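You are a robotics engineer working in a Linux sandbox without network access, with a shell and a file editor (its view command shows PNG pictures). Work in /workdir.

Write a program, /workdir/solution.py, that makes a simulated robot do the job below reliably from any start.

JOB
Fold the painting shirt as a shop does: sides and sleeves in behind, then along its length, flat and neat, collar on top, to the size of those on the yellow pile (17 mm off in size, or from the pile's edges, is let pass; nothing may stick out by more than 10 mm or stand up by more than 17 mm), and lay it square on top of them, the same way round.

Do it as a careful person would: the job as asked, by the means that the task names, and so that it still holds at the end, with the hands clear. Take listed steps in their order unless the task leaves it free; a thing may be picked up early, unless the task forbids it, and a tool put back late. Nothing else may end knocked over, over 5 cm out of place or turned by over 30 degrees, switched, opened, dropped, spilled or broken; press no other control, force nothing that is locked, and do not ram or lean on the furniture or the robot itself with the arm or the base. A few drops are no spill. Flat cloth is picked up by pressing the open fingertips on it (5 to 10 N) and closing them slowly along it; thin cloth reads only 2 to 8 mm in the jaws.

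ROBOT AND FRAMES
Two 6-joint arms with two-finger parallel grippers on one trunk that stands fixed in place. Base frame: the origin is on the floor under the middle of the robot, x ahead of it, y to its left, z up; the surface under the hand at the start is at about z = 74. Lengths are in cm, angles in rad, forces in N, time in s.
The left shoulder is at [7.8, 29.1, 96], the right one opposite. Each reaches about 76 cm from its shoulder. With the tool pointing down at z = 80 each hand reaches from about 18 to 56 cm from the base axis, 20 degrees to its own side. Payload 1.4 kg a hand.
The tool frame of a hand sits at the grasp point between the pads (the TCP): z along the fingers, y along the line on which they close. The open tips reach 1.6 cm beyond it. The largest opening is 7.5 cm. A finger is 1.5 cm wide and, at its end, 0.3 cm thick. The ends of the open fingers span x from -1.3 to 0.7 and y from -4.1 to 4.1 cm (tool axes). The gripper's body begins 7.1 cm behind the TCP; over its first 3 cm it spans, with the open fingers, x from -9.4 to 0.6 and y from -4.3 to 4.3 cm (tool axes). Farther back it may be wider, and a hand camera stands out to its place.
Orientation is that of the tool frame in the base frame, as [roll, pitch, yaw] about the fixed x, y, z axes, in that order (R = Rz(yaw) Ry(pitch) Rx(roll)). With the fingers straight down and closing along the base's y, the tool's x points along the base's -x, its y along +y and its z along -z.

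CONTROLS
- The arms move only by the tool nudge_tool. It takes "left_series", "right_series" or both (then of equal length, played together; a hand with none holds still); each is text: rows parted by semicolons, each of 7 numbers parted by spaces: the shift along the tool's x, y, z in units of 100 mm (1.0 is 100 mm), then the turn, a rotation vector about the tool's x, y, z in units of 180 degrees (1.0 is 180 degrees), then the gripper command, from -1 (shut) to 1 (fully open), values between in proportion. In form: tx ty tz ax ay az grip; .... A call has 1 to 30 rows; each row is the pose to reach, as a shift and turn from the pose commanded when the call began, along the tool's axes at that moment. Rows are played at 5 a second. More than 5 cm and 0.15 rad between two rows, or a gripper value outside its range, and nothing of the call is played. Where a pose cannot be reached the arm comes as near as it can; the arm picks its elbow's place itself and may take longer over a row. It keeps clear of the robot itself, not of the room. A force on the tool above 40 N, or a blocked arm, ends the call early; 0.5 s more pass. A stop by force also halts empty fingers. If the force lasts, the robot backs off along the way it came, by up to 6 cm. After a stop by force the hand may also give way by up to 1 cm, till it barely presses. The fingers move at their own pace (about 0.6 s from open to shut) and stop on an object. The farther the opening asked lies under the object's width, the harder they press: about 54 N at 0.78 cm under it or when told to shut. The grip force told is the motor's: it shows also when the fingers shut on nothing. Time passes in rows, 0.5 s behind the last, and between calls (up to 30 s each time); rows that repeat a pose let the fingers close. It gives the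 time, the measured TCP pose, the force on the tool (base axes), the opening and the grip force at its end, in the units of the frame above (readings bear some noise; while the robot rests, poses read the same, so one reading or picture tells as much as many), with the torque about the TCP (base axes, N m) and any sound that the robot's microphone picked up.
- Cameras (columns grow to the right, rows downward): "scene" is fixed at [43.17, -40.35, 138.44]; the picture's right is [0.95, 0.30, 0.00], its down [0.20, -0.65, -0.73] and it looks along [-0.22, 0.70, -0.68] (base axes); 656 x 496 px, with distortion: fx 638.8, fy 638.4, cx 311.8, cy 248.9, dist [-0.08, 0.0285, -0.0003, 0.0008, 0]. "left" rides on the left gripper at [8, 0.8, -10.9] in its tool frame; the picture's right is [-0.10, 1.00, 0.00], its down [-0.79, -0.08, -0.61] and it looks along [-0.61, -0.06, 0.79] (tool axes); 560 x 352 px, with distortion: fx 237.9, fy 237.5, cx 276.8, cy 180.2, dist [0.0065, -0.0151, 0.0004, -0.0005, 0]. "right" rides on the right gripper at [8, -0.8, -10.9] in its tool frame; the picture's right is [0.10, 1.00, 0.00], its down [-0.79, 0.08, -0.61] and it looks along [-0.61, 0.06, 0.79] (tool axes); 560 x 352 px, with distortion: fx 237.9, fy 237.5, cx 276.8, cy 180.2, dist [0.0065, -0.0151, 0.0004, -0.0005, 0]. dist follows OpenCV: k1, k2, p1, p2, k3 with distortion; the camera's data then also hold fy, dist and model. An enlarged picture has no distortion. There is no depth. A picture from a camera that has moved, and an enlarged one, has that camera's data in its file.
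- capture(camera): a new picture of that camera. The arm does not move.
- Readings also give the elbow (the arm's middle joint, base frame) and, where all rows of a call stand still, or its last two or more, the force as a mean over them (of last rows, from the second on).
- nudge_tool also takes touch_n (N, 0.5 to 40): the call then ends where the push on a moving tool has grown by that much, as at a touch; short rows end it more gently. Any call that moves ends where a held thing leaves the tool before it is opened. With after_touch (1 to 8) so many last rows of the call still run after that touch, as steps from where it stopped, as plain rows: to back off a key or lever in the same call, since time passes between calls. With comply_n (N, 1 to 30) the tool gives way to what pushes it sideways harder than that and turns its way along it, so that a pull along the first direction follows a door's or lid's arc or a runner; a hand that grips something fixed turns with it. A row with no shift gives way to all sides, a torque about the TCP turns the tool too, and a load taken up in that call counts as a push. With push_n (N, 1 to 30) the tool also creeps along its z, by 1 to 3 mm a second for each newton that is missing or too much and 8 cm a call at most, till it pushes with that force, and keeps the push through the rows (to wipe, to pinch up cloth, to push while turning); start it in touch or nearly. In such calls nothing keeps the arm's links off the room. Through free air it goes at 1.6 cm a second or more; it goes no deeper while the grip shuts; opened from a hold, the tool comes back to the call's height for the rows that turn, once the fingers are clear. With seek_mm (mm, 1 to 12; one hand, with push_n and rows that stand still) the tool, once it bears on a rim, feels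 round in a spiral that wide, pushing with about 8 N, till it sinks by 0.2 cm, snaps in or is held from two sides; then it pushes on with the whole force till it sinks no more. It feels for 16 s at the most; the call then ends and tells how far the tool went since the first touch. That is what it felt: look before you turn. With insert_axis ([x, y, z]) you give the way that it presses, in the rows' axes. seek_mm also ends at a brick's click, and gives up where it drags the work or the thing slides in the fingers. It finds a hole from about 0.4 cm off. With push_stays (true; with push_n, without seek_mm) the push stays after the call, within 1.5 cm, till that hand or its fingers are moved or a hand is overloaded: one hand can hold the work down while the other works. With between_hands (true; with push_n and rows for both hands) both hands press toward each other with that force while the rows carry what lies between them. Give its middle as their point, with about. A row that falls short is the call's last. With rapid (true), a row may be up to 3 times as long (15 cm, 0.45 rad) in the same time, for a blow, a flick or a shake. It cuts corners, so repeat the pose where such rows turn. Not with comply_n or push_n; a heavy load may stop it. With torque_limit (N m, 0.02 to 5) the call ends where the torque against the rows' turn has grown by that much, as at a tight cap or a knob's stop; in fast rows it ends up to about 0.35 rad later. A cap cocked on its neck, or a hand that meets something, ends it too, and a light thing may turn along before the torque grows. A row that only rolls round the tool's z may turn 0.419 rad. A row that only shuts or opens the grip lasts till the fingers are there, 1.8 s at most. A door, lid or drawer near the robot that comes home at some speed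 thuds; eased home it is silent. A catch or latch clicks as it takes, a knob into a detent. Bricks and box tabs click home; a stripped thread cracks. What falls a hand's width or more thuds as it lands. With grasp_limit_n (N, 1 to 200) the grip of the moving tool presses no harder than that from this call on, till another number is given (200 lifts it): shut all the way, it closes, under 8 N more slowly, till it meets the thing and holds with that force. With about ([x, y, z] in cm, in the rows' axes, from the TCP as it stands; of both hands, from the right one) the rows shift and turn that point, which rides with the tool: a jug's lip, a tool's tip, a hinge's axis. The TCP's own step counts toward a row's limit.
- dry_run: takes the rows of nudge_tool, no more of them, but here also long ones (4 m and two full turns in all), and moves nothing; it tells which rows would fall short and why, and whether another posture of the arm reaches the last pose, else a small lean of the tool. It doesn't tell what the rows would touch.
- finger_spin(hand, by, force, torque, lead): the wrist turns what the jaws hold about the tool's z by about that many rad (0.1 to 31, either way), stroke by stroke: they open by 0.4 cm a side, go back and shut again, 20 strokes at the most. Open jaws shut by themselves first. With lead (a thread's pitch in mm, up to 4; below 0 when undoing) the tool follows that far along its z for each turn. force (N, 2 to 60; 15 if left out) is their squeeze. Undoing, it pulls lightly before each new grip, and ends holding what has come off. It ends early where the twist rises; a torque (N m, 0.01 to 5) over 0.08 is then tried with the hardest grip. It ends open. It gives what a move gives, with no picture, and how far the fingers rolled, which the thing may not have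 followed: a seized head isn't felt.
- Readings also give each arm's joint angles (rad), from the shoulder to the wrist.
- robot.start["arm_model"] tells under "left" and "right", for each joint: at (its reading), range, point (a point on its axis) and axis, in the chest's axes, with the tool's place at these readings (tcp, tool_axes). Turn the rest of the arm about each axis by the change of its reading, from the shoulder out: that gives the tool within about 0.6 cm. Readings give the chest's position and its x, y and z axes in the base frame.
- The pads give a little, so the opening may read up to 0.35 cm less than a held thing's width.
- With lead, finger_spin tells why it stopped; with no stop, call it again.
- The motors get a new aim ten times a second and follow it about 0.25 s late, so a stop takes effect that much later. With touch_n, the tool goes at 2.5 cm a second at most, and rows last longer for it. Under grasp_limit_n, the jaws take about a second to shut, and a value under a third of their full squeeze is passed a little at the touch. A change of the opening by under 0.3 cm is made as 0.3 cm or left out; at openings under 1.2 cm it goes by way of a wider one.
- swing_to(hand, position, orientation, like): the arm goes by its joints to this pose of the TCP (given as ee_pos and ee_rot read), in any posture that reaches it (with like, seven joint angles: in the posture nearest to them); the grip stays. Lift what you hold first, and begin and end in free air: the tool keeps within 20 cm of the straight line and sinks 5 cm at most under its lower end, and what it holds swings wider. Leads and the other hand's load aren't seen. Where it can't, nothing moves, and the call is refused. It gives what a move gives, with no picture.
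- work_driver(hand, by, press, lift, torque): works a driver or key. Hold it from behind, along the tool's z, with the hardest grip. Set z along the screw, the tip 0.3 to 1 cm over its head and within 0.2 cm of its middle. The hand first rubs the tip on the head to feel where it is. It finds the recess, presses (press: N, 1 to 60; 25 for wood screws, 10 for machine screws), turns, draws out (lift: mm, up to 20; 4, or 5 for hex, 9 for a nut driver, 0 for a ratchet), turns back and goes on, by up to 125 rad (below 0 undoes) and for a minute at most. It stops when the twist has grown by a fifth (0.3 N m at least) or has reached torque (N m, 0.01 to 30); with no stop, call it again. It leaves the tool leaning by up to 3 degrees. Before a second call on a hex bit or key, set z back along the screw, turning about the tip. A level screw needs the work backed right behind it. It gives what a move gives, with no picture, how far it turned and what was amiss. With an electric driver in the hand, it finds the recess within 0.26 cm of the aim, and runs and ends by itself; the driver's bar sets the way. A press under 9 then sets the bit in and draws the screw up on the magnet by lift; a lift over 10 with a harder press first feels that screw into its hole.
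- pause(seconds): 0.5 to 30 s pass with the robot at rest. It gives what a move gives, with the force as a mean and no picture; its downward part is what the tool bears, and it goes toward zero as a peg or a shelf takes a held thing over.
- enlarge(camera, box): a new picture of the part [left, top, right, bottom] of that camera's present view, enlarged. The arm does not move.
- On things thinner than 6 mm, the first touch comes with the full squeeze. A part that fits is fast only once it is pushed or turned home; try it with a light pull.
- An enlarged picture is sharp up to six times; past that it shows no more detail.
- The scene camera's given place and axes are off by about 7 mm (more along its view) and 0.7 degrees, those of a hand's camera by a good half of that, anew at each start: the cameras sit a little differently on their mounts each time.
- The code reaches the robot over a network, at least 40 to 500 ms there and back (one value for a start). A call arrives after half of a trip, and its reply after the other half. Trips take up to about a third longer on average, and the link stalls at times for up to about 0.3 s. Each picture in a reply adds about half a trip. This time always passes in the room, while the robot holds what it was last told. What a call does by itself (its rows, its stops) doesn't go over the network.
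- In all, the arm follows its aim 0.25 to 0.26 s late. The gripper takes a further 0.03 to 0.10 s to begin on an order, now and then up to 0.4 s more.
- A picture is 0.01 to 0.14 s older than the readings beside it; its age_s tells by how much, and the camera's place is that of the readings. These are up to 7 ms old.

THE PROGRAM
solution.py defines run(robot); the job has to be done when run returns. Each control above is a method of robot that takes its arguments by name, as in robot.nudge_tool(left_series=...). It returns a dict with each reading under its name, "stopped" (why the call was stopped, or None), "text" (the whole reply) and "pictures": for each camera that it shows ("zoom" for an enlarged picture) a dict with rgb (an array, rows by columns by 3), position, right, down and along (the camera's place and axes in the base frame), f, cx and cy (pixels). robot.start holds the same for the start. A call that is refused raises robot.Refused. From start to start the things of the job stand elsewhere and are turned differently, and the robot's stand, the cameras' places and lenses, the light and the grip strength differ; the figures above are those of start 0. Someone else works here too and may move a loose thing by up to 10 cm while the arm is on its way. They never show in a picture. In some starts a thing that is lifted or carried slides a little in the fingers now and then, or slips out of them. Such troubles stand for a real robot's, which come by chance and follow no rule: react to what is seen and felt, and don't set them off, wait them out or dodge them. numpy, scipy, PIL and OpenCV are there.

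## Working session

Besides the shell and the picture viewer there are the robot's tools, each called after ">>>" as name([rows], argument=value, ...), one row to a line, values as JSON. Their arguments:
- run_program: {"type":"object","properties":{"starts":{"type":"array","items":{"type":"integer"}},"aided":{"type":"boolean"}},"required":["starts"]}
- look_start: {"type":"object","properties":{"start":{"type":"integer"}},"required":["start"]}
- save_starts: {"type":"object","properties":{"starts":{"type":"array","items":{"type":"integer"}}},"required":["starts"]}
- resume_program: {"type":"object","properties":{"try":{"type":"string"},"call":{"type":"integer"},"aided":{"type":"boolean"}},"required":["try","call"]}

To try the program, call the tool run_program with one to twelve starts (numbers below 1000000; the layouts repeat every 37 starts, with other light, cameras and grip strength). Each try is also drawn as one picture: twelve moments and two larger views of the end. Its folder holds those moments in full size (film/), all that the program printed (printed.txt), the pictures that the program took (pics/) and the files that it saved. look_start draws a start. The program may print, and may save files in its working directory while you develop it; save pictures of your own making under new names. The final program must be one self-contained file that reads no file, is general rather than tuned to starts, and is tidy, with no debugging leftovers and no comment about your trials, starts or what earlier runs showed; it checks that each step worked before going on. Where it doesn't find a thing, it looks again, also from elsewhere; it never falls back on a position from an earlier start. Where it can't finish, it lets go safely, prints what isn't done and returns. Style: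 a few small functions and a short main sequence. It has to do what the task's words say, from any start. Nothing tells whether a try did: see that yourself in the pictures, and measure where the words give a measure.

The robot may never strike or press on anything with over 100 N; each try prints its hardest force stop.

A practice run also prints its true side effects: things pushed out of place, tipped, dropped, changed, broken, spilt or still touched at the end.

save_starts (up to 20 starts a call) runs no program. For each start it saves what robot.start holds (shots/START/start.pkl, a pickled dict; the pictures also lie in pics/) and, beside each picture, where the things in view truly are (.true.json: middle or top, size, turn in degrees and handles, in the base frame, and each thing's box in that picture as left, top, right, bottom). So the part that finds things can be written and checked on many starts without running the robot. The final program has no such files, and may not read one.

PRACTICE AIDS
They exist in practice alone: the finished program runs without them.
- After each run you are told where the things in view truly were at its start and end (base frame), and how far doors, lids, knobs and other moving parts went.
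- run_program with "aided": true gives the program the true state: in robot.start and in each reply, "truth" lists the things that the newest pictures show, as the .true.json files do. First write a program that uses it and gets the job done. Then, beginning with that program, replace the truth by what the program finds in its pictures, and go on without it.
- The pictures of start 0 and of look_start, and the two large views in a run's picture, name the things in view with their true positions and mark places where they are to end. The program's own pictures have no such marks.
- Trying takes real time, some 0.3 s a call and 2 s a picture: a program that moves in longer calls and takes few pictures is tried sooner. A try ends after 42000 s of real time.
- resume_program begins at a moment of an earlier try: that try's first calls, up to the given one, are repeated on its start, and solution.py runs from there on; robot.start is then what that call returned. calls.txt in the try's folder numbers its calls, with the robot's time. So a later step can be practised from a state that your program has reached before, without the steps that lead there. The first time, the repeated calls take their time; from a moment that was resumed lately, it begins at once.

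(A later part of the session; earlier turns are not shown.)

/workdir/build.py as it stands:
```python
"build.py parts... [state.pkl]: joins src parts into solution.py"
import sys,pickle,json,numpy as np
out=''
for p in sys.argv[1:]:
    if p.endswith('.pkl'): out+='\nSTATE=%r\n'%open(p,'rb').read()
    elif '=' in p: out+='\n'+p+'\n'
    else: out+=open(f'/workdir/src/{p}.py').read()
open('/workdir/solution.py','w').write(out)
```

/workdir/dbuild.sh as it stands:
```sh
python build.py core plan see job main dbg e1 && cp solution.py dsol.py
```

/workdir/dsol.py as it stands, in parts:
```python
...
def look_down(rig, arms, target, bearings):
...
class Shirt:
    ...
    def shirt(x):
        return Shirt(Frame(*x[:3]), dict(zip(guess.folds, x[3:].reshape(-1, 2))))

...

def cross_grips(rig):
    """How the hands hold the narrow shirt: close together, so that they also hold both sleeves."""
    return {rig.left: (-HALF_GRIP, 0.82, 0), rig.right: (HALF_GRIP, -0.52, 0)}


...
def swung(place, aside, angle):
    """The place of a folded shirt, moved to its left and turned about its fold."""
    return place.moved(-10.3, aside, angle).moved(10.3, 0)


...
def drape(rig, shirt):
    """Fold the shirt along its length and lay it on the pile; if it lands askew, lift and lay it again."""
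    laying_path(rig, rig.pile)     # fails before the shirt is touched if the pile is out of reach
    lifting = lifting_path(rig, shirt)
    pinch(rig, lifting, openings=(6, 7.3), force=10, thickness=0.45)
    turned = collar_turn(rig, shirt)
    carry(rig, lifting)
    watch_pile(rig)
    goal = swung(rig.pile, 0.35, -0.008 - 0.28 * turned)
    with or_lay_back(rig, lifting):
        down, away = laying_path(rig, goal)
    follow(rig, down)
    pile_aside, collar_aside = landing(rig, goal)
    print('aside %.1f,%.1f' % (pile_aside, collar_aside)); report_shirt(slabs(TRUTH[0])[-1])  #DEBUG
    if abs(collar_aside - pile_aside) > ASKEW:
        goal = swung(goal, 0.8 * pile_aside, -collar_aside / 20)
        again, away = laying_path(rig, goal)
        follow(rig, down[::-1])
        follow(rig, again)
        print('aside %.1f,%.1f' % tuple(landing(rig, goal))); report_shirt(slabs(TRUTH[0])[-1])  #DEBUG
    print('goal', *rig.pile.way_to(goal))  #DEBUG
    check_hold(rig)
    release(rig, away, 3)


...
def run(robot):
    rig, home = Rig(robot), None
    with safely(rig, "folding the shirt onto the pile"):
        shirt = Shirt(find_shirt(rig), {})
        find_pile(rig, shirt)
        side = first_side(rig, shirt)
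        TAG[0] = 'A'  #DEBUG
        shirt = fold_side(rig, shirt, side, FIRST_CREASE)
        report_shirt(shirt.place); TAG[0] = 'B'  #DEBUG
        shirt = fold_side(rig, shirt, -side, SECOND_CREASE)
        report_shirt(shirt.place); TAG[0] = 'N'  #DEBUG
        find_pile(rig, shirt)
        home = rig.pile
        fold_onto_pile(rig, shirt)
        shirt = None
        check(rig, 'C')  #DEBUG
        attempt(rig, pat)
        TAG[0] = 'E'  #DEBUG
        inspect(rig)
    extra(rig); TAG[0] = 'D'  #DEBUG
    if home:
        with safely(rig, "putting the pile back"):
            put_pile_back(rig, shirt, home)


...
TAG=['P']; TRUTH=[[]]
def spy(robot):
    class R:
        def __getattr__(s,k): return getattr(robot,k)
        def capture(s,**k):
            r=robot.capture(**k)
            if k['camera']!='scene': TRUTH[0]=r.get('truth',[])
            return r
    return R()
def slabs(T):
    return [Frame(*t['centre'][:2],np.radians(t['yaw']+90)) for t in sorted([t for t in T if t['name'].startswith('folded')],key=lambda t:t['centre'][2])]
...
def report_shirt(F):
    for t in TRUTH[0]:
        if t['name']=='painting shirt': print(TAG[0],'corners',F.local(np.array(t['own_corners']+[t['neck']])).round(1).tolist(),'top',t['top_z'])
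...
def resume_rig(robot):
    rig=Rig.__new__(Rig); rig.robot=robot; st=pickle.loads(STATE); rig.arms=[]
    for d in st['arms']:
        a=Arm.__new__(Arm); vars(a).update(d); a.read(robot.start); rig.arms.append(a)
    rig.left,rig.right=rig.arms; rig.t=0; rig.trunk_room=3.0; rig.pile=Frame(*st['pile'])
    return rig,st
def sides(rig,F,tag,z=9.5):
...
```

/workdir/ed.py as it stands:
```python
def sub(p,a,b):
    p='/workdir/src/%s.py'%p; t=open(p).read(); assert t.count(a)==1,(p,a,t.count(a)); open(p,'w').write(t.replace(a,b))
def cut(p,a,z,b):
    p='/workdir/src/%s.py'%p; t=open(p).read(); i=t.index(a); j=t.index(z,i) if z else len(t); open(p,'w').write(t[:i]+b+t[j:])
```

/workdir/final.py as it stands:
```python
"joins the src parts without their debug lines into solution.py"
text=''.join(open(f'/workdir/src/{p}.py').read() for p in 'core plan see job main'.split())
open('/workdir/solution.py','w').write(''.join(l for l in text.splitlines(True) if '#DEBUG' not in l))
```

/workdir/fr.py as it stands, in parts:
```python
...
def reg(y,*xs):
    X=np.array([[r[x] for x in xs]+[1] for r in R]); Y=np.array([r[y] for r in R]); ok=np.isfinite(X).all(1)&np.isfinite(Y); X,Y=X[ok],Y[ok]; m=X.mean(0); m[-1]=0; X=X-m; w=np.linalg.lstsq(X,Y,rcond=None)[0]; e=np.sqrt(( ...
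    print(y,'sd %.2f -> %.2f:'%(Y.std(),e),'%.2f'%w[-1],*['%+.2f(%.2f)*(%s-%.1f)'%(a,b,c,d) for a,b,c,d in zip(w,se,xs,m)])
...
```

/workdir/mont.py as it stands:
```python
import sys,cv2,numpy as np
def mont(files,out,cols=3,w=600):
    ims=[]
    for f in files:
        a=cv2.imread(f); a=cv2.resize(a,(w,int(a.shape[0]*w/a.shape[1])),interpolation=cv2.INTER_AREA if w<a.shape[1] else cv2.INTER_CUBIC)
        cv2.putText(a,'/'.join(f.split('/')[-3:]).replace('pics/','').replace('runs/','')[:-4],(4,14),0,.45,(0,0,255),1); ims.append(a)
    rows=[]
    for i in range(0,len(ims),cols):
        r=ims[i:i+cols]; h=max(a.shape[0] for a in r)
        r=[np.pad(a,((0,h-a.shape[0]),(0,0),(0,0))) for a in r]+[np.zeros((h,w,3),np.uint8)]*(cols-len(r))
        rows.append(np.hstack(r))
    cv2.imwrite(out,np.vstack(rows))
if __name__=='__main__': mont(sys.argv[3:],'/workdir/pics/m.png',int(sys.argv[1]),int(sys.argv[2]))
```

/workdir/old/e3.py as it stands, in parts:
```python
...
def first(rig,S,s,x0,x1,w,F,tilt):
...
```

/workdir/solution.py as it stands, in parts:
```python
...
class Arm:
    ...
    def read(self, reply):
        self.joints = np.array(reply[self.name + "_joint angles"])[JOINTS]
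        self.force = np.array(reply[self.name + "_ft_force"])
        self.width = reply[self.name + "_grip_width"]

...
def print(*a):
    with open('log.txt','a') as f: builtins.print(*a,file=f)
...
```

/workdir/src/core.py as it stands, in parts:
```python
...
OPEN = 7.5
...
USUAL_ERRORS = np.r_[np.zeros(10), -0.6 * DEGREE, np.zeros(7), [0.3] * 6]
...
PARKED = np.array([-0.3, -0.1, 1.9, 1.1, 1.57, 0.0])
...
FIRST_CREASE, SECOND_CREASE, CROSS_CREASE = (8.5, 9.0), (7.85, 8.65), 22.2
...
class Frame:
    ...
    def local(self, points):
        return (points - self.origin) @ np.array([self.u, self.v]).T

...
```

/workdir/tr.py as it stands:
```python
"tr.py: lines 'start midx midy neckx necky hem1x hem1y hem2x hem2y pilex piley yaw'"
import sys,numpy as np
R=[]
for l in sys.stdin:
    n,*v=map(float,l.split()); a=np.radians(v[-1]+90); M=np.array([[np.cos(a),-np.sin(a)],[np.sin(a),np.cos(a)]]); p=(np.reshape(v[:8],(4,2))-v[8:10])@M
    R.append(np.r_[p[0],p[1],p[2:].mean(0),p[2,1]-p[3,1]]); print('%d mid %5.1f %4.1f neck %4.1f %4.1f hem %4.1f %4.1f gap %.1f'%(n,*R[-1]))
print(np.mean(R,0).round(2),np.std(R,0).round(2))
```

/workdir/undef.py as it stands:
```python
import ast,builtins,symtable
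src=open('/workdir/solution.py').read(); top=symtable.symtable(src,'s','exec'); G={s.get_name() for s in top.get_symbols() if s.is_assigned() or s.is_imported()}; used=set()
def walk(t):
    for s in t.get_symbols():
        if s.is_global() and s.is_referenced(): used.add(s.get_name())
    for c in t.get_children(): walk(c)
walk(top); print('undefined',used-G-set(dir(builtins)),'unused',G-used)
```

```bash
cd /workdir; export OMP_NUM_THREADS=1; python final.py; cat fw.py | head -30; cat fr.py | head -20; python - <<'E'
import glob,re,numpy as np,rq
R=[]
for d in sorted(glob.glob('runs/06[0-6]_*')+glob.glob('runs/059_*')+glob.glob('runs/076_*')):
    try: log=open(d+'/log.txt').read()
    except: continue
    F=re.findall(r'^folds \[.*?\] \S+ \[(.*?)\] \[(.*?)\]',log,re.M)
    if len(F)!=2: continue
    c=eval(re.search(r'CROSS_CREASE = (.*)',open(d+'/solution.py').read())[1])
    a,b=[np.array(f[1].split(),float) for f in F]
    a-=c[0]; b-=np.r_[c[0],c[1]]
    R.append(dict(a0=a[0],a1=a[1],b0=b[0],b1=b[1],s0=b[2],s1=b[3],w0=b[0]+b[2],w1=b[1]+b[3],w=b.sum()/2,a=a.mean(),side=int(F[0][0])))
rq.R[:]=R; print(len(R))
for y in 'b0 b1 s0 s1 w0 w1 w'.split(): rq.reg(y,'a0','a1','side')
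rq.reg('a0'); rq.reg('a1')
E
```

```text
"fw.py RUNS: widths after each fold, refitted"
import sys,glob,pickle,re,numpy as np,dsol as s
s.print=lambda *a:None
class W:
    def __init__(v,c,p): v.c=c; v.edges=s.edge_sights(p); v.eyes=s.eye_sights(p)
    def camera(v): return v.c
R=[]; D=pickle.load(open('tab.pkl','rb'))
for run in sys.argv[1:]:
  for d in sorted(glob.glob(f'runs/{run}_*')):
    try: st=pickle.load(open(d+'/state_N.pkl','rb')); E=pickle.load(open(d+'/views_E.pkl','rb')); tab=D[d[5:].replace('start','')]
    except Exception: continue
    log=open(d+'/log.txt').read(); src=open(d+'/solution.py').read(); c1,c2,_=eval(re.findall(r'^FIRST_CREASE.* = (.*)',src,re.M)[0]); first=next(iter(st['shirt'][1]))
    L=re.findall(r'^folds \[(.*?)\] (\S+) (\[.*?\]) \[(.*?)\]',log,re.M); r=dict(n=d[5:],first=first,k1h=c1[0],k1s=c1[1],k2h=c2[0],k2s=c2[1])
    for tag,k in (('A',1),('B',2)):
        l=[l for l in L if len(eval(l[2]))==k][-1]; S=s.Shirt(s.Frame(*map(float,l[0].split()),np.radians(float(l[1]))),dict(zip(eval(l[2]),np.array(l[3].split(),float).reshape(-1,2))))
        V=pickle.load(open(d+'/views_%s.pkl'%tag,'rb')); VV=[W(*x) for x in V]; pts=s.edge_points(VV,s.CLOTH+.2*k); pts=pts[s.outside(S.place.local(pts),S.outline())<3]; S,_=s.fit_shirt(VV,pts,S)
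        q=S.place.local(pts)*[1,first]
        for nm,a in (('h',5),('m',21),('s',38)):
            e=q[(abs(q[:,0]-a)<2)]; r[tag+'1'+nm]=np.median(e[e[:,1]>5,1])
            if k==2 or a<25: r[tag+'2'+nm]=-np.median(e[e[:,1]<-5,1]); r[tag+'w'+nm]=r[tag+'1'+nm]+r[tag+'2'+nm]
        t=[t for t in V[0][1]['truth'] if t['name']=='painting shirt'][0]; o=S.place.local(np.array(t['own_corners']))*[1,first]
        r[tag+'sl1'],r[tag+'sl2']=o[2:,1][::first*-1]; r[tag+'gap']=abs(o[0,1]-o[1,1])
    T=E[0][1]['truth']; t=[t for t in T if t['name']=='painting shirt'][0]; F=s.slabs(T)[-1]
    c=F.local(np.array(t['corners'])); c=c[np.argsort(np.arctan2(c[:,1],c[:,0]))][[3,0,2,1]]
    r.update(W=np.diff(tab['b'])[0],Wt=c[2,1]-c[3,1],Wf=c[0,1]-c[1,1],H=tab['H'],half={'059':3.7,'061':4.1,'062':4.1,'063':3.9}.get(run,3.85)); R.append(r)
pickle.dump(R,open('fw.pkl','wb'))
import pickle,numpy as np
R=pickle.load(open('fw.pkl','rb'))
def reg(y,*xs):
    X=np.array([[r[x] for x in xs]+[1] for r in R]); Y=np.array([r[y] for r in R]); ok=np.isfinite(X).all(1)&np.isfinite(Y); X,Y=X[ok],Y[ok]; m=X.mean(0); m[-1]=0; X=X-m; w=np.linalg.lstsq(X,Y,rcond=None)[0]; e=np.sqrt(((Y-X@w)**2).sum()/(len(Y)-len(w))); se=e*np.sqrt(np.diag(np.linalg.inv(X.T@X)))
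    print(y,'sd %.2f -> %.2f:'%(Y.std(),e),'%.2f'%w[-1],*['%+.2f(%.2f)*(%s-%.1f)'%(a,b,c,d) for a,b,c,d in zip(w,se,xs,m)])
if __name__=='__main__':
    for f in (1,-1): print(f,' '.join('%s %.1f/%.2f'%(k,np.nanmean(v:=[r[k] for r in R if r['first']==f]),np.nanstd(v)) for k in list(R[0])[2:]))
    for x in 'hms': reg('Bw'+x,'A1'+x,'k2s','first')
    reg('Bwh','Awh','k2h'); reg('Bwm','Awm','k2s'); reg('Bws','A1s','Awm','k2s')
    reg('W','Bwh','Bwm','Bws','half'); reg('Wt','Bwh','Bwm','Bws','half','first'); reg('Wt','Bws','Bsl1','Bsl2'); reg('Wf','Bwm','half'); reg('Wt','A1s','Awm','Asl1','k2s'); reg('W','A1s','Awm','Asl1','k2s')
95
b0 sd 0.96 -> 0.95: 0.30 +0.48(0.19)*(a0+0.6) +0.09(0.21)*(a1-0.0) +0.08(0.16)*(side-0.8)
b1 sd 0.74 -> 0.62: -0.35 +0.15(0.12)*(a0+0.6) +0.91(0.13)*(a1-0.0) -0.14(0.10)*(side-0.8)
s0 sd 0.90 -> 0.92: 0.59 +0.01(0.18)*(a0+0.6) +0.06(0.20)*(a1-0.0) +0.09(0.16)*(side-0.8)
s1 sd 0.67 -> 0.63: -0.43 +0.20(0.12)*(a0+0.6) +0.26(0.14)*(a1-0.0) +0.35(0.11)*(side-0.8)
w0 sd 0.83 -> 0.80: 0.89 +0.49(0.16)*(a0+0.6) +0.15(0.17)*(a1-0.0) +0.17(0.14)*(side-0.8)
w1 sd 1.02 -> 0.84: -0.78 +0.35(0.16)*(a0+0.6) +1.17(0.18)*(a1-0.0) +0.22(0.14)*(side-0.8)
w sd 0.71 -> 0.61: 0.05 +0.42(0.12)*(a0+0.6) +0.66(0.13)*(a1-0.0) +0.19(0.10)*(side-0.8)
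a0 sd 0.57 -> 0.57: -0.61
a1 sd 0.51 -> 0.51: 0.01
```

```bash
cd /workdir; export OMP_NUM_THREADS=1; cat tab.py | cut -c1-260 | head -30; python tab.py 059 060 061 062 063 065 066 076; python fw.py 059 060 061 062 063 065 066 076 2>/dev/null; python - <<'E'
import fr
from fr import *
fr.R[:]=[r for r in R if r['n'][-4:]!='5154']
for r in R: r['d1s']=r['A1s']-r['k1s']; r['d1m']=r['A1m']-r['k1s']; r['k']=r['k1s']+r['k2s']; r['Wm']=(r['Wt']+r['Wf'])/2
print(len(R))
for y in ('W','Wt','Wf','Wm','Bws','Bwm'): reg(y,'d1s','d1m','k','first')
reg('d1s'); reg('d1m'); reg('Wt','Bws','Bwm'); reg('Wf','Bws','Bwm'); reg('W','Bws','Bwm','Bwh')
E
```

```text
"tab.py RUNS: features of each aided try -> tab.pkl"
import sys,glob,pickle,re,os,numpy as np,dsol as s
class W:
    def __init__(v,c,p): v.c=c; v.edges=s.edge_sights(p); v.eyes=s.eye_sights(p)
    def camera(v): return v.c
D=pickle.load(open('tab.pkl','rb')) if os.path.exists('tab.pkl') else {}
for run in sys.argv[1:]:
  for d in sorted(glob.glob(f'/workdir/runs/{run}_*')):
    n=d.split('/')[-1].replace('start','')
    if n in D: continue
    try:
        V=pickle.load(open(d+'/views_E.pkl','rb')); st=pickle.load(open(d+'/state_N.pkl','rb')); F=s.Frame(*st['pile']); log=open(d+'/log.txt').read()
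        g=lambda t:np.array(eval(re.findall(r'^%s corners (.*) top'%t,log,re.M)[-1]))
        A,B,E=g('A'),g('B'),g('E')
    except Exception as e: continue
    VV=[W(*x) for x in V]
    p=F.local(s.edge_points(VV,s.LAYERS[2])); p=p[(abs(p)<s.PILE_HALF+3).all(1)]
    eye=s.eye_points(VV,80.2,F.origin,5); 
    if eye is None: continue
    ex=lambda q:np.percentile(q,(.5,99.5))
    sh=re.findall(r'^shut \S+ left (\S+) \[(.*?)\] right (\S+) \[(.*?)\]',log,re.M)[-1]
    D[n]=dict(folds=st['shirt'][1],A=A,B=B,E=E,b=ex(p[:,1]),a=ex(p[:,0]),eye=F.local(eye).mean(0),grip=(float(sh[0]),float(sh[2])),H=float(re.findall(r'^E corners .* top (\S+)',log,re.M)[-1])-78.2,pile=st['pile'],var=log.split('\n')[0])
pickle.dump(D,open('tab.pkl','wb')); print(len(D))
283
93
W sd 0.92 -> 0.85: 19.10 +0.70(0.24)*(d1s--0.1) +0.37(0.29)*(d1m--0.7) +0.64(0.16)*(k-17.7) -0.04(0.14)*(first-0.8)
Wt sd 1.40 -> 1.24: 17.65 +1.49(0.35)*(d1s--0.1) -0.15(0.42)*(d1m--0.7) +0.86(0.24)*(k-17.7) -0.19(0.21)*(first-0.8)
Wf sd 0.71 -> 0.68: 16.56 +0.31(0.19)*(d1s--0.1) +0.40(0.23)*(d1m--0.7) +0.43(0.13)*(k-17.7) -0.03(0.11)*(first-0.8)
Wm sd 0.93 -> 0.82: 17.10 +0.90(0.23)*(d1s--0.1) +0.12(0.28)*(d1m--0.7) +0.65(0.16)*(k-17.7) -0.11(0.14)*(first-0.8)
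Bws sd 0.85 -> 0.73: 17.37 +0.91(0.21)*(d1s--0.1) -0.16(0.25)*(d1m--0.7) +0.59(0.14)*(k-17.7) -0.08(0.12)*(first-0.8)
Bwm sd 0.60 -> 0.55: 16.77 +0.12(0.16)*(d1s--0.1) +0.47(0.19)*(d1m--0.7) +0.37(0.11)*(k-17.7) +0.28(0.09)*(first-0.8)
d1s sd 0.49 -> 0.49: -0.11
d1m sd 0.53 -> 0.53: -0.69
Wt sd 1.40 -> 0.70: 17.65 +1.43(0.11)*(Bws-17.4) -0.01(0.16)*(Bwm-16.8)
Wf sd 0.71 -> 0.52: 16.56 +0.25(0.08)*(Bws-17.4) +0.54(0.12)*(Bwm-16.8)
W sd 0.92 -> 0.58: 19.10 +0.74(0.10)*(Bws-17.4) -0.06(0.19)*(Bwm-16.8) +0.38(0.12)*(Bwh-17.1)
```

```bash
cd /workdir; export OMP_NUM_THREADS=1; python - <<'E'
from ed import *
sub('job','''def cross_grips(rig):''','''def second_crease(first):
    """The second crease makes up for most of what the first one is off at the shoulder."""
    return np.subtract(SECOND_CREASE, [0, 0.7 * np.clip(first[1] - FIRST_CREASE[1], -1, 1)])


def cross_grips(rig):''')
sub('main','-side, SECOND_CREASE)','-side, second_crease(shirt.folds[side]))')
sub('job','swung(rig.pile, 0.35, -0.008','swung(rig.pile, 0.5, -0.008')
E
bash dbuild.sh; python mock.py 3 | tail -1 | cut -c1-300; python final.py && python -c "import solution" && python undef.py
```

```text
 3 1.1/1.6@6 g4 | 1.1/1.5@9 g4 | push to (38.0 -33.2 11) | 0.0/0.0@0 | 0.0/0.1@12 g8 | 0.6/0.6@0 g5 | 0.0/0.1@12 g8 | 0.0/0.1@12 g8 | 0.0/0.0@14 | 
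undefined set() unused {'run'}
```

>>> run_program(starts=[1194,1195,1196,1197,1198,1199,1200,1201,1202,1203,1204,1208])

```text
start 1194: the program ran to its end; ended at 303 s after 161 calls; force stops 0; side effects: none; picture: runs/077_start1194/film.png
truly, at the start (base frame, cm): painting shirt middle [43.8, 2.6, 74.2], its own corners (two of the hem, then the upper outer ends) [[22.2, 21.2, 74.2], [19.3, -12.0, 74.2], [53.0, -23.6, 74.3], [57.4, 26.7, 74.3]], the middle of its top edge [64.0, 0.8, 74.2], 100% lying open; folded painting shirt middle [37.6, -37.9, 77.1], turned -73.0 degrees; folded painting shirt middle [38.6, -36.8, 75.0], turned -76.0 degrees
truly, at the end (base frame, cm): painting shirt middle [36.0, -37.8, 79.3], its own corners (two of the hem, then the upper outer ends) [[44.9, -34.6, 79.1], [44.8, -37.1, 79.0], [37.9, -33.4, 79.4], [41.3, -43.0, 79.8]], the middle of its top edge [47.0, -35.6, 78.6], 26% lying open; folded painting shirt middle [37.2, -37.7, 77.1], turned -74.0 degrees; folded painting shirt middle [38.1, -36.8, 75.0], turned -76.0 degrees
The pile with the shirt on it measures 22.5 by 18.4 cm.

start 1195: the program ran to its end; ended at 303 s after 173 calls; force stops 0; side effects: none; picture: runs/077_start1195/film.png
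truly, at the start (base frame, cm): painting shirt middle [46.8, 12.1, 74.2], its own corners (two of the hem, then the upper outer ends) [[21.6, 25.5, 74.2], [26.1, -7.5, 74.2], [61.6, -11.4, 74.3], [54.8, 38.6, 74.3]], the middle of its top edge [66.9, 14.8, 74.2], 100% lying open; folded painting shirt middle [49.5, -32.7, 77.1], turned -78.0 degrees; folded painting shirt middle [50.6, -31.5, 75.0], turned -81.0 degrees
truly, at the end (base frame, cm): painting shirt middle [47.4, -32.5, 79.2], its own corners (two of the hem, then the upper outer ends) [[56.7, -27.1, 78.7], [57.9, -32.2, 78.6], [50.2, -27.2, 79.4], [51.7, -37.9, 79.2]], the middle of its top edge [58.3, -31.9, 78.6], 27% lying open; folded painting shirt middle [48.5, -32.7, 77.1], turned -80.0 degrees; folded painting shirt middle [49.6, -31.7, 75.0], turned -81.0 degrees
The pile with the shirt on it measures 22.2 by 19.5 cm.

start 1196: the program ran to its end; ended at 337 s after 175 calls; force stops 0; side effects: none; picture: runs/077_start1196/film.png
truly, at the start (base frame, cm): painting shirt middle [42.5, 4.7, 74.2], its own corners (two of the hem, then the upper outer ends) [[19.5, 21.5, 74.2], [19.2, -11.8, 74.2], [53.8, -20.6, 74.3], [54.2, 29.8, 74.3]], the middle of its top edge [62.8, 4.6, 74.2], 100% lying open; folded painting shirt middle [42.4, -41.3, 77.1], turned -108.0 degrees; folded painting shirt middle [43.4, -41.1, 75.0], turned -110.0 degrees
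truly, at the end (base frame, cm): painting shirt middle [42.5, -40.4, 79.3], its own corners (two of the hem, then the upper outer ends) [[52.6, -41.0, 78.7], [51.2, -45.5, 78.6], [46.3, -37.8, 79.4], [43.9, -47.6, 79.3]], the middle of its top edge [52.8, -44.1, 78.3], 25% lying open; folded painting shirt middle [43.3, -41.1, 77.1], turned -107.0 degrees; folded painting shirt middle [44.1, -41.2, 75.0], turned -109.0 degrees
The pile with the shirt on it measures 22.4 by 18.1 cm.

start 1197: the program ran to its end; ended at 283 s after 169 calls; force stops 0; side effects: none; picture: runs/077_start1197/film.png
truly, at the start (base frame, cm): painting shirt middle [49.1, 2.1, 74.2], its own corners (two of the hem, then the upper outer ends) [[24.5, 16.5, 74.2], [27.6, -16.7, 74.2], [62.9, -22.0, 74.3], [58.2, 28.3, 74.3]], the middle of its top edge [69.3, 4.0, 74.2], 100% lying open; folded painting shirt middle [37.8, -43.6, 77.1], turned -78.0 degrees; folded painting shirt middle [38.8, -42.4, 75.0], turned -80.0 degrees
truly, at the end (base frame, cm): painting shirt middle [37.1, -43.6, 79.4], its own corners (two of the hem, then the upper outer ends) [[46.7, -40.1, 78.6], [46.8, -43.2, 78.9], [39.9, -37.0, 79.6], [41.9, -49.0, 79.7]], the middle of its top edge [47.7, -42.3, 78.3], 26% lying open; folded painting shirt middle [38.0, -43.1, 77.1], turned -81.0 degrees; folded painting shirt middle [39.1, -42.1, 75.0], turned -81.0 degrees
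The pile with the shirt on it measures 21.9 by 18.8 cm.

start 1198: the program ran to its end; ended at 315 s after 177 calls; force stops 0; side effects: none; picture: runs/077_start1198/film.png
truly, at the start (base frame, cm): painting shirt middle [47.1, 0.0, 74.2], its own corners (two of the hem, then the upper outer ends) [[21.2, 11.9, 74.2], [27.6, -20.8, 74.2], [63.2, -22.5, 74.3], [53.5, 27.0, 74.3]], the middle of its top edge [67.0, 3.9, 74.2], 100% lying open; folded painting shirt middle [45.3, -45.6, 77.1], turned -114.0 degrees; folded painting shirt middle [46.2, -45.2, 75.0], turned -117.0 degrees
truly, at the end (base frame, cm): painting shirt middle [44.8, -44.9, 79.3], its own corners (two of the hem, then the upper outer ends) [[55.0, -46.5, 78.8], [53.2, -50.2, 78.9], [49.1, -42.0, 79.4], [45.5, -51.6, 79.0]], the middle of its top edge [54.7, -49.5, 78.3], 26% lying open; folded painting shirt middle [46.0, -45.1, 77.1], turned -113.0 degrees; folded painting shirt middle [46.8, -44.8, 75.0], turned -112.0 degrees
The pile with the shirt on it measures 22.1 by 18.6 cm.

start 1199: the program ran to its end; ended at 374 s after 182 calls; force stops 0; side effects: none; picture: runs/077_start1199/film.png
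truly, at the start (base frame, cm): painting shirt middle [46.0, -1.4, 74.2], its own corners (two of the hem, then the upper outer ends) [[21.8, 13.6, 74.2], [24.1, -19.6, 74.2], [59.2, -25.7, 74.3], [55.7, 24.6, 74.3]], the middle of its top edge [66.2, 0.1, 74.2], 100% lying open; folded painting shirt middle [46.9, -48.3, 77.1], turned -115.0 degrees; folded painting shirt middle [47.8, -47.8, 75.0], turned -118.0 degrees
truly, at the end (base frame, cm): painting shirt middle [45.8, -47.9, 79.4], its own corners (two of the hem, then the upper outer ends) [[53.9, -48.5, 79.8], [52.5, -56.5, 78.6], [50.0, -46.8, 79.8], [44.8, -54.8, 79.2]], the middle of its top edge [54.3, -53.4, 78.3], 26% lying open; folded painting shirt middle [47.1, -48.1, 77.1], turned -117.0 degrees; folded painting shirt middle [47.8, -47.8, 75.0], turned -118.0 degrees
The pile with the shirt on it measures 22.4 by 18.9 cm.

start 1200: the program ran to its end; ended at 284 s after 169 calls; force stops 0; side effects: none; picture: runs/077_start1200/film.png
truly, at the start (base frame, cm): painting shirt middle [46.9, 1.8, 74.2], its own corners (two of the hem, then the upper outer ends) [[22.3, 16.2, 74.2], [25.4, -17.0, 74.2], [60.7, -22.3, 74.3], [56.0, 27.9, 74.3]], the middle of its top edge [67.1, 3.6, 74.2], 100% lying open; folded painting shirt middle [31.0, -31.7, 77.1], turned -90.0 degrees; folded painting shirt middle [32.0, -31.4, 75.0], turned -92.0 degrees
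truly, at the end (base frame, cm): painting shirt middle [30.3, -31.2, 79.3], its own corners (two of the hem, then the upper outer ends) [[40.4, -29.8, 78.6], [39.7, -34.7, 78.9], [33.6, -28.6, 79.5], [32.8, -36.4, 79.3]], the middle of its top edge [41.3, -31.8, 78.7], 26% lying open; folded painting shirt middle [31.0, -31.5, 77.1], turned -93.0 degrees; folded painting shirt middle [32.0, -31.5, 75.0], turned -93.0 degrees
The pile with the shirt on it measures 22.8 by 18.4 cm.

start 1201: the program ran to its end; ended at 293 s after 174 calls; force stops 0; side effects: none; picture: runs/077_start1201/film.png
truly, at the start (base frame, cm): painting shirt middle [46.2, 0.1, 74.2], its own corners (two of the hem, then the upper outer ends) [[19.0, 8.8, 74.2], [29.3, -22.9, 74.2], [64.8, -20.4, 74.3], [49.3, 27.6, 74.3]], the middle of its top edge [65.5, 6.3, 74.2], 100% lying open; folded painting shirt middle [34.7, -46.4, 77.1], turned -107.0 degrees; folded painting shirt middle [35.7, -46.3, 75.0], turned -109.0 degrees
truly, at the end (base frame, cm): painting shirt middle [34.8, -46.3, 79.3], its own corners (two of the hem, then the upper outer ends) [[44.5, -47.0, 78.6], [43.9, -52.4, 78.7], [37.8, -43.5, 79.7], [36.5, -52.5, 79.3]], the middle of its top edge [44.8, -50.5, 78.3], 26% lying open; folded painting shirt middle [36.0, -46.7, 77.1], turned -108.0 degrees; folded painting shirt middle [37.0, -46.8, 75.0], turned -109.0 degrees
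The pile with the shirt on it measures 22.3 by 18.2 cm.

start 1202: the program ran to its end; ended at 306 s after 169 calls; force stops 0; side effects: none; picture: runs/077_start1202/film.png
truly, at the start (base frame, cm): painting shirt middle [52.3, 10.9, 74.2], its own corners (two of the hem, then the upper outer ends) [[27.7, 25.4, 74.2], [30.8, -7.8, 74.2], [66.0, -13.2, 74.3], [61.4, 37.0, 74.3]], the middle of its top edge [72.5, 12.7, 74.2], 100% lying open; folded painting shirt middle [45.1, -35.5, 77.1], turned -97.0 degrees; folded painting shirt middle [46.1, -35.8, 75.0], turned -99.0 degrees
truly, at the end (base frame, cm): painting shirt middle [45.9, -35.2, 79.5], its own corners (two of the hem, then the upper outer ends) [[54.8, -31.4, 78.5], [53.8, -38.9, 78.6], [49.6, -32.8, 79.5], [47.5, -41.2, 79.3]], the middle of its top edge [56.2, -37.0, 78.3], 26% lying open; folded painting shirt middle [46.1, -35.1, 77.1], turned -95.0 degrees; folded painting shirt middle [47.1, -35.6, 75.0], turned -96.0 degrees
The pile with the shirt on it measures 23.0 by 18.6 cm.

start 1203: the program ran to its end; ended at 328 s after 171 calls; force stops 0; side effects: none; picture: runs/077_start1203/film.png
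truly, at the start (base frame, cm): painting shirt middle [50.9, 6.9, 74.2], its own corners (two of the hem, then the upper outer ends) [[25.8, 20.3, 74.2], [30.2, -12.7, 74.2], [65.6, -16.6, 74.3], [58.9, 33.4, 74.3]], the middle of its top edge [71.0, 9.6, 74.2], 100% lying open; folded painting shirt middle [40.7, -43.8, 77.1], turned -68.0 degrees; folded painting shirt middle [41.5, -43.0, 75.0], turned -71.0 degrees
truly, at the end (base frame, cm): painting shirt middle [39.4, -44.5, 79.3], its own corners (two of the hem, then the upper outer ends) [[48.4, -38.8, 78.7], [47.4, -43.4, 78.8], [41.7, -38.0, 80.3], [43.9, -50.5, 79.2]], the middle of its top edge [50.4, -40.7, 78.3], 26% lying open; folded painting shirt middle [40.0, -44.2, 77.1], turned -72.0 degrees; folded painting shirt middle [41.0, -43.5, 75.0], turned -72.0 degrees
The pile with the shirt on it measures 23.2 by 18.9 cm.

start 1204: the program ran to its end; ended at 287 s after 129 calls; force stops 0; side effects: none; picture: runs/077_start1204/film.png
truly, at the start (base frame, cm): painting shirt middle [42.2, 13.9, 74.2], its own corners (two of the hem, then the upper outer ends) [[20.3, 32.2, 74.2], [17.9, -1.1, 74.2], [51.8, -12.1, 74.3], [55.5, 38.2, 74.3]], the middle of its top edge [62.4, 12.4, 74.2], 100% lying open; folded painting shirt middle [36.0, -37.0, 77.1], turned -87.0 degrees; folded painting shirt middle [37.1, -36.4, 75.0], turned -90.0 degrees
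truly, at the end (base frame, cm): painting shirt middle [35.5, -36.9, 79.3], its own corners (two of the hem, then the upper outer ends) [[44.9, -33.7, 79.1], [46.0, -38.1, 78.6], [39.3, -31.7, 79.1], [39.5, -42.3, 79.9]], the middle of its top edge [46.3, -36.7, 78.5], 25% lying open; folded painting shirt middle [36.0, -37.0, 77.1], turned -87.0 degrees; folded painting shirt middle [37.1, -36.4, 75.0], turned -90.0 degrees
The pile with the shirt on it measures 22.3 by 18.3 cm.

start 1208: the program ran to its end; ended at 289 s after 189 calls; force stops 0; side effects: none; picture: runs/077_start1208/film.png
truly, at the start (base frame, cm): painting shirt middle [47.0, 6.8, 74.2], its own corners (two of the hem, then the upper outer ends) [[20.0, 16.0, 74.2], [29.7, -15.9, 74.2], [65.3, -14.0, 74.3], [50.6, 34.3, 74.3]], the middle of its top edge [66.4, 12.7, 74.2], 100% lying open; folded painting shirt middle [29.8, -37.6, 77.1], turned -81.0 degrees; folded painting shirt middle [30.9, -36.4, 75.0], turned -83.0 degrees
truly, at the end (base frame, cm): painting shirt middle [29.5, -36.7, 79.4], its own corners (two of the hem, then the upper outer ends) [[38.4, -32.7, 78.6], [39.6, -39.0, 78.6], [32.2, -31.8, 80.1], [34.1, -41.0, 79.9]], the middle of its top edge [41.0, -36.8, 78.4], 27% lying open; folded painting shirt middle [30.1, -37.2, 77.1], turned -85.0 degrees; folded painting shirt middle [31.4, -36.5, 75.0], turned -85.0 degrees
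The pile with the shirt on it measures 22.8 by 19.3 cm.
```

```bash
cd /workdir && export OMP_NUM_THREADS=1; cp solution.py old/final_077.py; mkdir -p old/v18; cp src/*.py old/v18/; python un.py 077 both; python tr.py <<'E'
1194 36.0 -37.8 47.0 -35.6 44.9 -34.6 44.8 -37.1 37.2 -37.7 -74
1195 47.4 -32.5 58.3 -31.9 56.7 -27.1 57.9 -32.2 48.5 -32.7 -80
1196 42.5 -40.4 52.8 -44.1 52.6 -41.0 51.2 -45.5 43.3 -41.1 -107
1197 37.1 -43.6 47.7 -42.3 46.7 -40.1 46.8 -43.2 38.0 -43.1 -81
1198 44.8 -44.9 54.7 -49.5 55.0 -46.5 53.2 -50.2 46.0 -45.1 -113
1199 45.8 -47.9 54.3 -53.4 53.9 -48.5 52.5 -56.5 47.1 -48.1 -117
1200 30.3 -31.2 41.3 -31.8 40.4 -29.8 39.7 -34.7 31.0 -31.5 -93
1201 34.8 -46.3 44.8 -50.5 44.5 -47.0 43.9 -52.4 36.0 -46.7 -108
1202 45.9 -35.2 56.2 -37.0 54.8 -31.4 53.8 -38.9 46.1 -35.1 -95
1203 39.4 -44.5 50.4 -40.7 48.4 -38.8 47.4 -43.4 40.0 -44.2 -72
1204 35.5 -36.9 46.3 -36.7 44.9 -33.7 46.0 -38.1 36.0 -37.0 -87
1208 29.5 -36.7 41.0 -36.8 38.4 -32.7 39.6 -39.0 30.1 -37.2 -85
E
```

```text
1194 mid  -1.2  0.2 neck 10.0 -0.7 hem  7.9 -0.3 gap 2.4
1195 mid  -1.0  0.4 neck  9.8 -0.9 hem  9.2  1.5 gap 5.2
1196 mid  -1.0  0.4 neck 10.0 -0.1 hem  8.9  0.5 gap 4.7
1197 mid  -1.0 -0.4 neck  9.7 -0.7 hem  8.9  0.1 gap 3.1
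1198 mid  -1.2 -0.3 neck  9.7 -0.7 hem  8.7  0.2 gap 4.1
1199 mid  -1.2 -0.4 neck  8.8 -1.5 hem  7.4 -1.2 gap 7.8
1200 mid  -0.7  0.3 neck 10.3  0.2 hem  9.1 -0.3 gap 4.9
1201 mid  -1.3  0.0 neck  9.5 -0.9 hem  8.7 -0.3 gap 5.3
1202 mid  -0.2 -0.1 neck 10.2 -1.0 hem  8.2  0.7 gap 7.6
1203 mid  -0.7 -0.1 neck 11.0  0.1 hem  8.5  0.5 gap 4.1
1204 mid  -0.5  0.1 neck 10.3 -0.2 hem  9.5  0.6 gap 4.5
1208 mid  -0.6  0.6 neck 10.9 -0.6 hem  9.0  0.6 gap 6.4
[-0.87  0.06 10.02 -0.57  8.66  0.2   5.  ] [0.33 0.31 0.56 0.47 0.56 0.64 1.55]
```

View /workdir/pics/U.png

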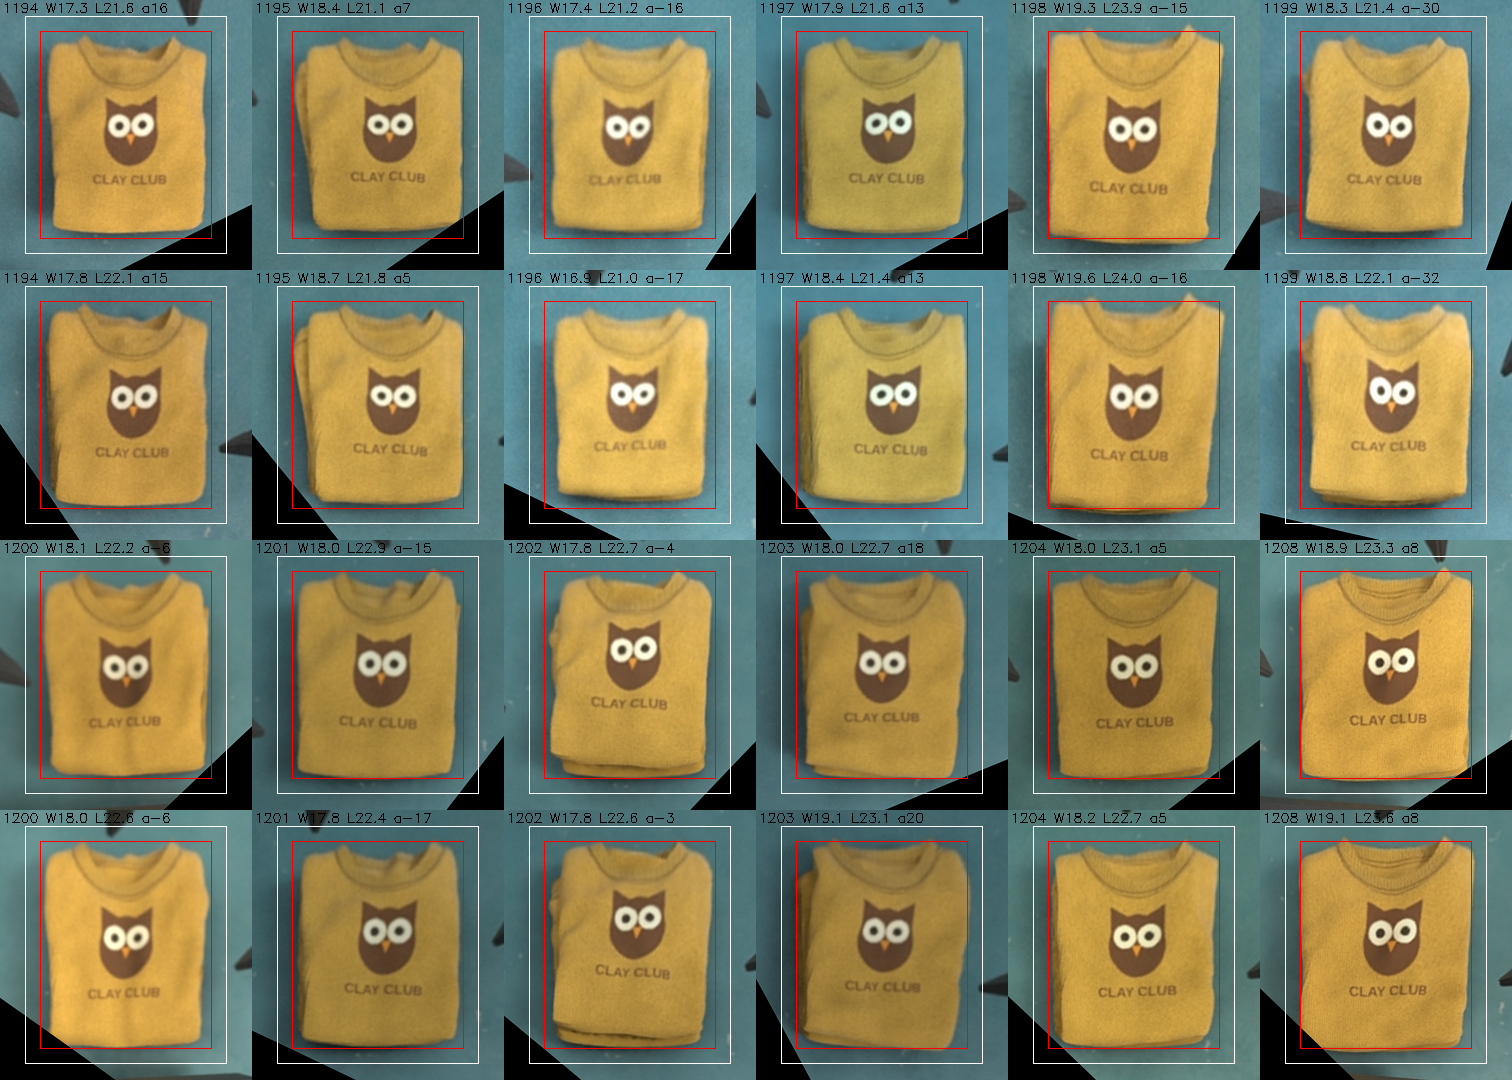

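```bash
cd /workdir && cat side.py; cat > src/r6.py <<'E'

def run(robot):
    robot=spy(robot); rig,st=resume_rig(robot)
    for a in rig.arms: a.aim=PARKED; a.opening=OPEN if a.width>7 else 3; a.errors=USUAL_ERRORS
    rig.pile=None; TAG[0]='C'; look_down(rig,[rig.right],np.array([40,-38,79.]),(0,)); P=slabs(TRUTH[0])[-1]; report_shirt(P)
    print([(P.local(np.array(t['corners'])).round(1).tolist(),t) for t in TRUTH[0] if t['name']=='painting shirt'])
    rig.pile=P; sides(rig,P,'E')
E
python build.py core plan see job main dbg r6 runs/066_start5154/state_N.pkl 'V={}'; python -c "import solution"
```

```text
"side.py RUN TAG starts...: side views rectified onto the vertical middle plane of the pile"
import sys,glob,pickle,cv2,numpy as np
import solution as s
def rect(cam,p,F,k,v=0):
    eye,view=cam; z,a=np.meshgrid(np.arange(11,-1,-1/k),np.arange(-16,16,1/k),indexing='ij')
    X=F.origin+a[...,None]*F.u+z[...,None]*s.UP+v*F.v
    Y=(X-eye)@view; n=Y[...,:2]/np.maximum(Y[...,2:],1e-3); r=np.minimum((n*n).sum(-1),3); d=p['dist']; n=n*(1+d[0]*r+d[1]*r*r)[...,None]
    im=cv2.remap(p['rgb'][...,::-1].copy(),np.float32(n[...,0]*p['f']+p['cx']),np.float32(n[...,1]*p['fy']+p['cy']),cv2.INTER_CUBIC)
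    for h in (4.2,6.3,8.0): im[int((11-h)*k),::6]=(0,0,255)
    return im
A=sys.argv; rows=[]; k=12
for st in A[3:]:
    r=[]
    for tag in A[2]:
        try: V,F=pickle.load(open(f'runs/{A[1]}_start{st}/side_{tag}.pkl','rb'))
        except: V=[]
        F=s.Frame(*F) if V else F
        q=[rect(c,p,F,k) for c,p in V]
        for im,(c,p) in zip(q,V): cv2.putText(im,'%s %s eye v%.0f z%.1f'%(st,tag,F.local(c[0])[1],c[0][2]-74),(2,12),0,.45,(0,0,0),1)
        r+=q+[np.zeros((12*k,32*k,3),np.uint8)]*(2-len(q))
    rows.append(np.hstack(r))
cv2.imwrite('pics/S.png',np.vstack(rows))
```

>>> resume_program(try="077_start1202", call=169, aided=true)

```text
start 1202: the program ran to its end; ended at 322 s after 14 calls; force stops 0; side effects: none; picture: runs/078_start1202/film.png
truly, at the start (base frame, cm): painting shirt middle [52.3, 10.9, 74.2], its own corners (two of the hem, then the upper outer ends) [[27.7, 25.4, 74.2], [30.8, -7.8, 74.2], [66.0, -13.2, 74.3], [61.4, 37.0, 74.3]], the middle of its top edge [72.5, 12.7, 74.2], 100% lying open; folded painting shirt middle [45.1, -35.5, 77.1], turned -97.0 degrees; folded painting shirt middle [46.1, -35.8, 75.0], turned -99.0 degrees
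truly, at the end (base frame, cm): painting shirt middle [45.9, -35.2, 79.5], its own corners (two of the hem, then the upper outer ends) [[54.8, -31.4, 78.5], [53.8, -38.9, 78.6], [49.6, -32.8, 79.5], [47.5, -41.2, 79.3]], the middle of its top edge [56.2, -37.0, 78.3], 26% lying open; folded painting shirt middle [46.1, -35.1, 77.1], turned -95.0 degrees; folded painting shirt middle [47.1, -35.6, 75.0], turned -96.0 degrees
```

>>> resume_program(try="077_start1195", call=173, aided=true)

```text
start 1195: the program ran to its end; ended at 311 s after 9 calls; force stops 0; side effects: none; picture: runs/079_start1195/film.png
truly, at the start (base frame, cm): painting shirt middle [46.8, 12.1, 74.2], its own corners (two of the hem, then the upper outer ends) [[21.6, 25.5, 74.2], [26.1, -7.5, 74.2], [61.6, -11.4, 74.3], [54.8, 38.6, 74.3]], the middle of its top edge [66.9, 14.8, 74.2], 100% lying open; folded painting shirt middle [49.5, -32.7, 77.1], turned -78.0 degrees; folded painting shirt middle [50.6, -31.5, 75.0], turned -81.0 degrees
truly, at the end (base frame, cm): painting shirt middle [47.4, -32.5, 79.2], its own corners (two of the hem, then the upper outer ends) [[56.7, -27.1, 78.7], [57.9, -32.2, 78.6], [50.2, -27.2, 79.4], [51.7, -37.9, 79.2]], the middle of its top edge [58.3, -31.9, 78.6], 27% lying open; folded painting shirt middle [48.5, -32.7, 77.1], turned -80.0 degrees; folded painting shirt middle [49.6, -31.7, 75.0], turned -81.0 degrees
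```

```bash
cd /workdir && python final.py; cat runs/078*/log.txt runs/079*/log.txt | cut -c1-900; python mont.py 3 600 $(ls runs/078*/pics/*{right,left}.png | sort | tail -3) $(ls runs/079*/pics/*{right,left}.png | sort | tail -3)
```

```text
C corners [[8.3, 4.4], [8.0, -3.1], [3.3, 2.6], [1.9, -6.0], [10.2, -1.0]] top 81.3
[([[-10.1, -7.7], [11.5, -8.3], [11.1, 7.6], [-8.8, 8.6]], {'name': 'painting shirt', 'centre': [45.9, -35.2, 79.5], 'corners': [[35.4, -41.9, 79.5], [56.8, -44.4, 77.8], [57.8, -28.5, 78.4], [38.1, -25.8, 79.2]], 'top_z': 81.3, 'own_corners': [[54.8, -31.4, 78.5], [53.8, -38.9, 78.6], [49.6, -32.8, 79.5], [47.5, -41.2, 79.3]], 'lies_open': 0.26, 'neck': [56.2, -37.0, 78.3]})]
C corners [[9.0, 4.1], [9.3, -1.1], [2.6, 5.1], [2.2, -5.7], [9.8, -0.9]] top 80.9
[([[-11.3, 7.6], [-10.8, -8.1], [9.2, -9.0], [7.9, 9.8]], {'name': 'painting shirt', 'centre': [47.4, -32.5, 79.2], 'corners': [[36.1, -27.2, 79.0], [39.3, -42.5, 79.3], [59.1, -40.0, 78.4], [54.6, -21.7, 78.6]], 'top_z': 80.9, 'own_corners': [[56.7, -27.1, 78.7], [57.9, -32.2, 78.6], [50.2, -27.2, 79.4], [51.7, -37.9, 79.2]], 'lies_open': 0.27, 'neck': [58.3, -31.9, 78.6]})]
```

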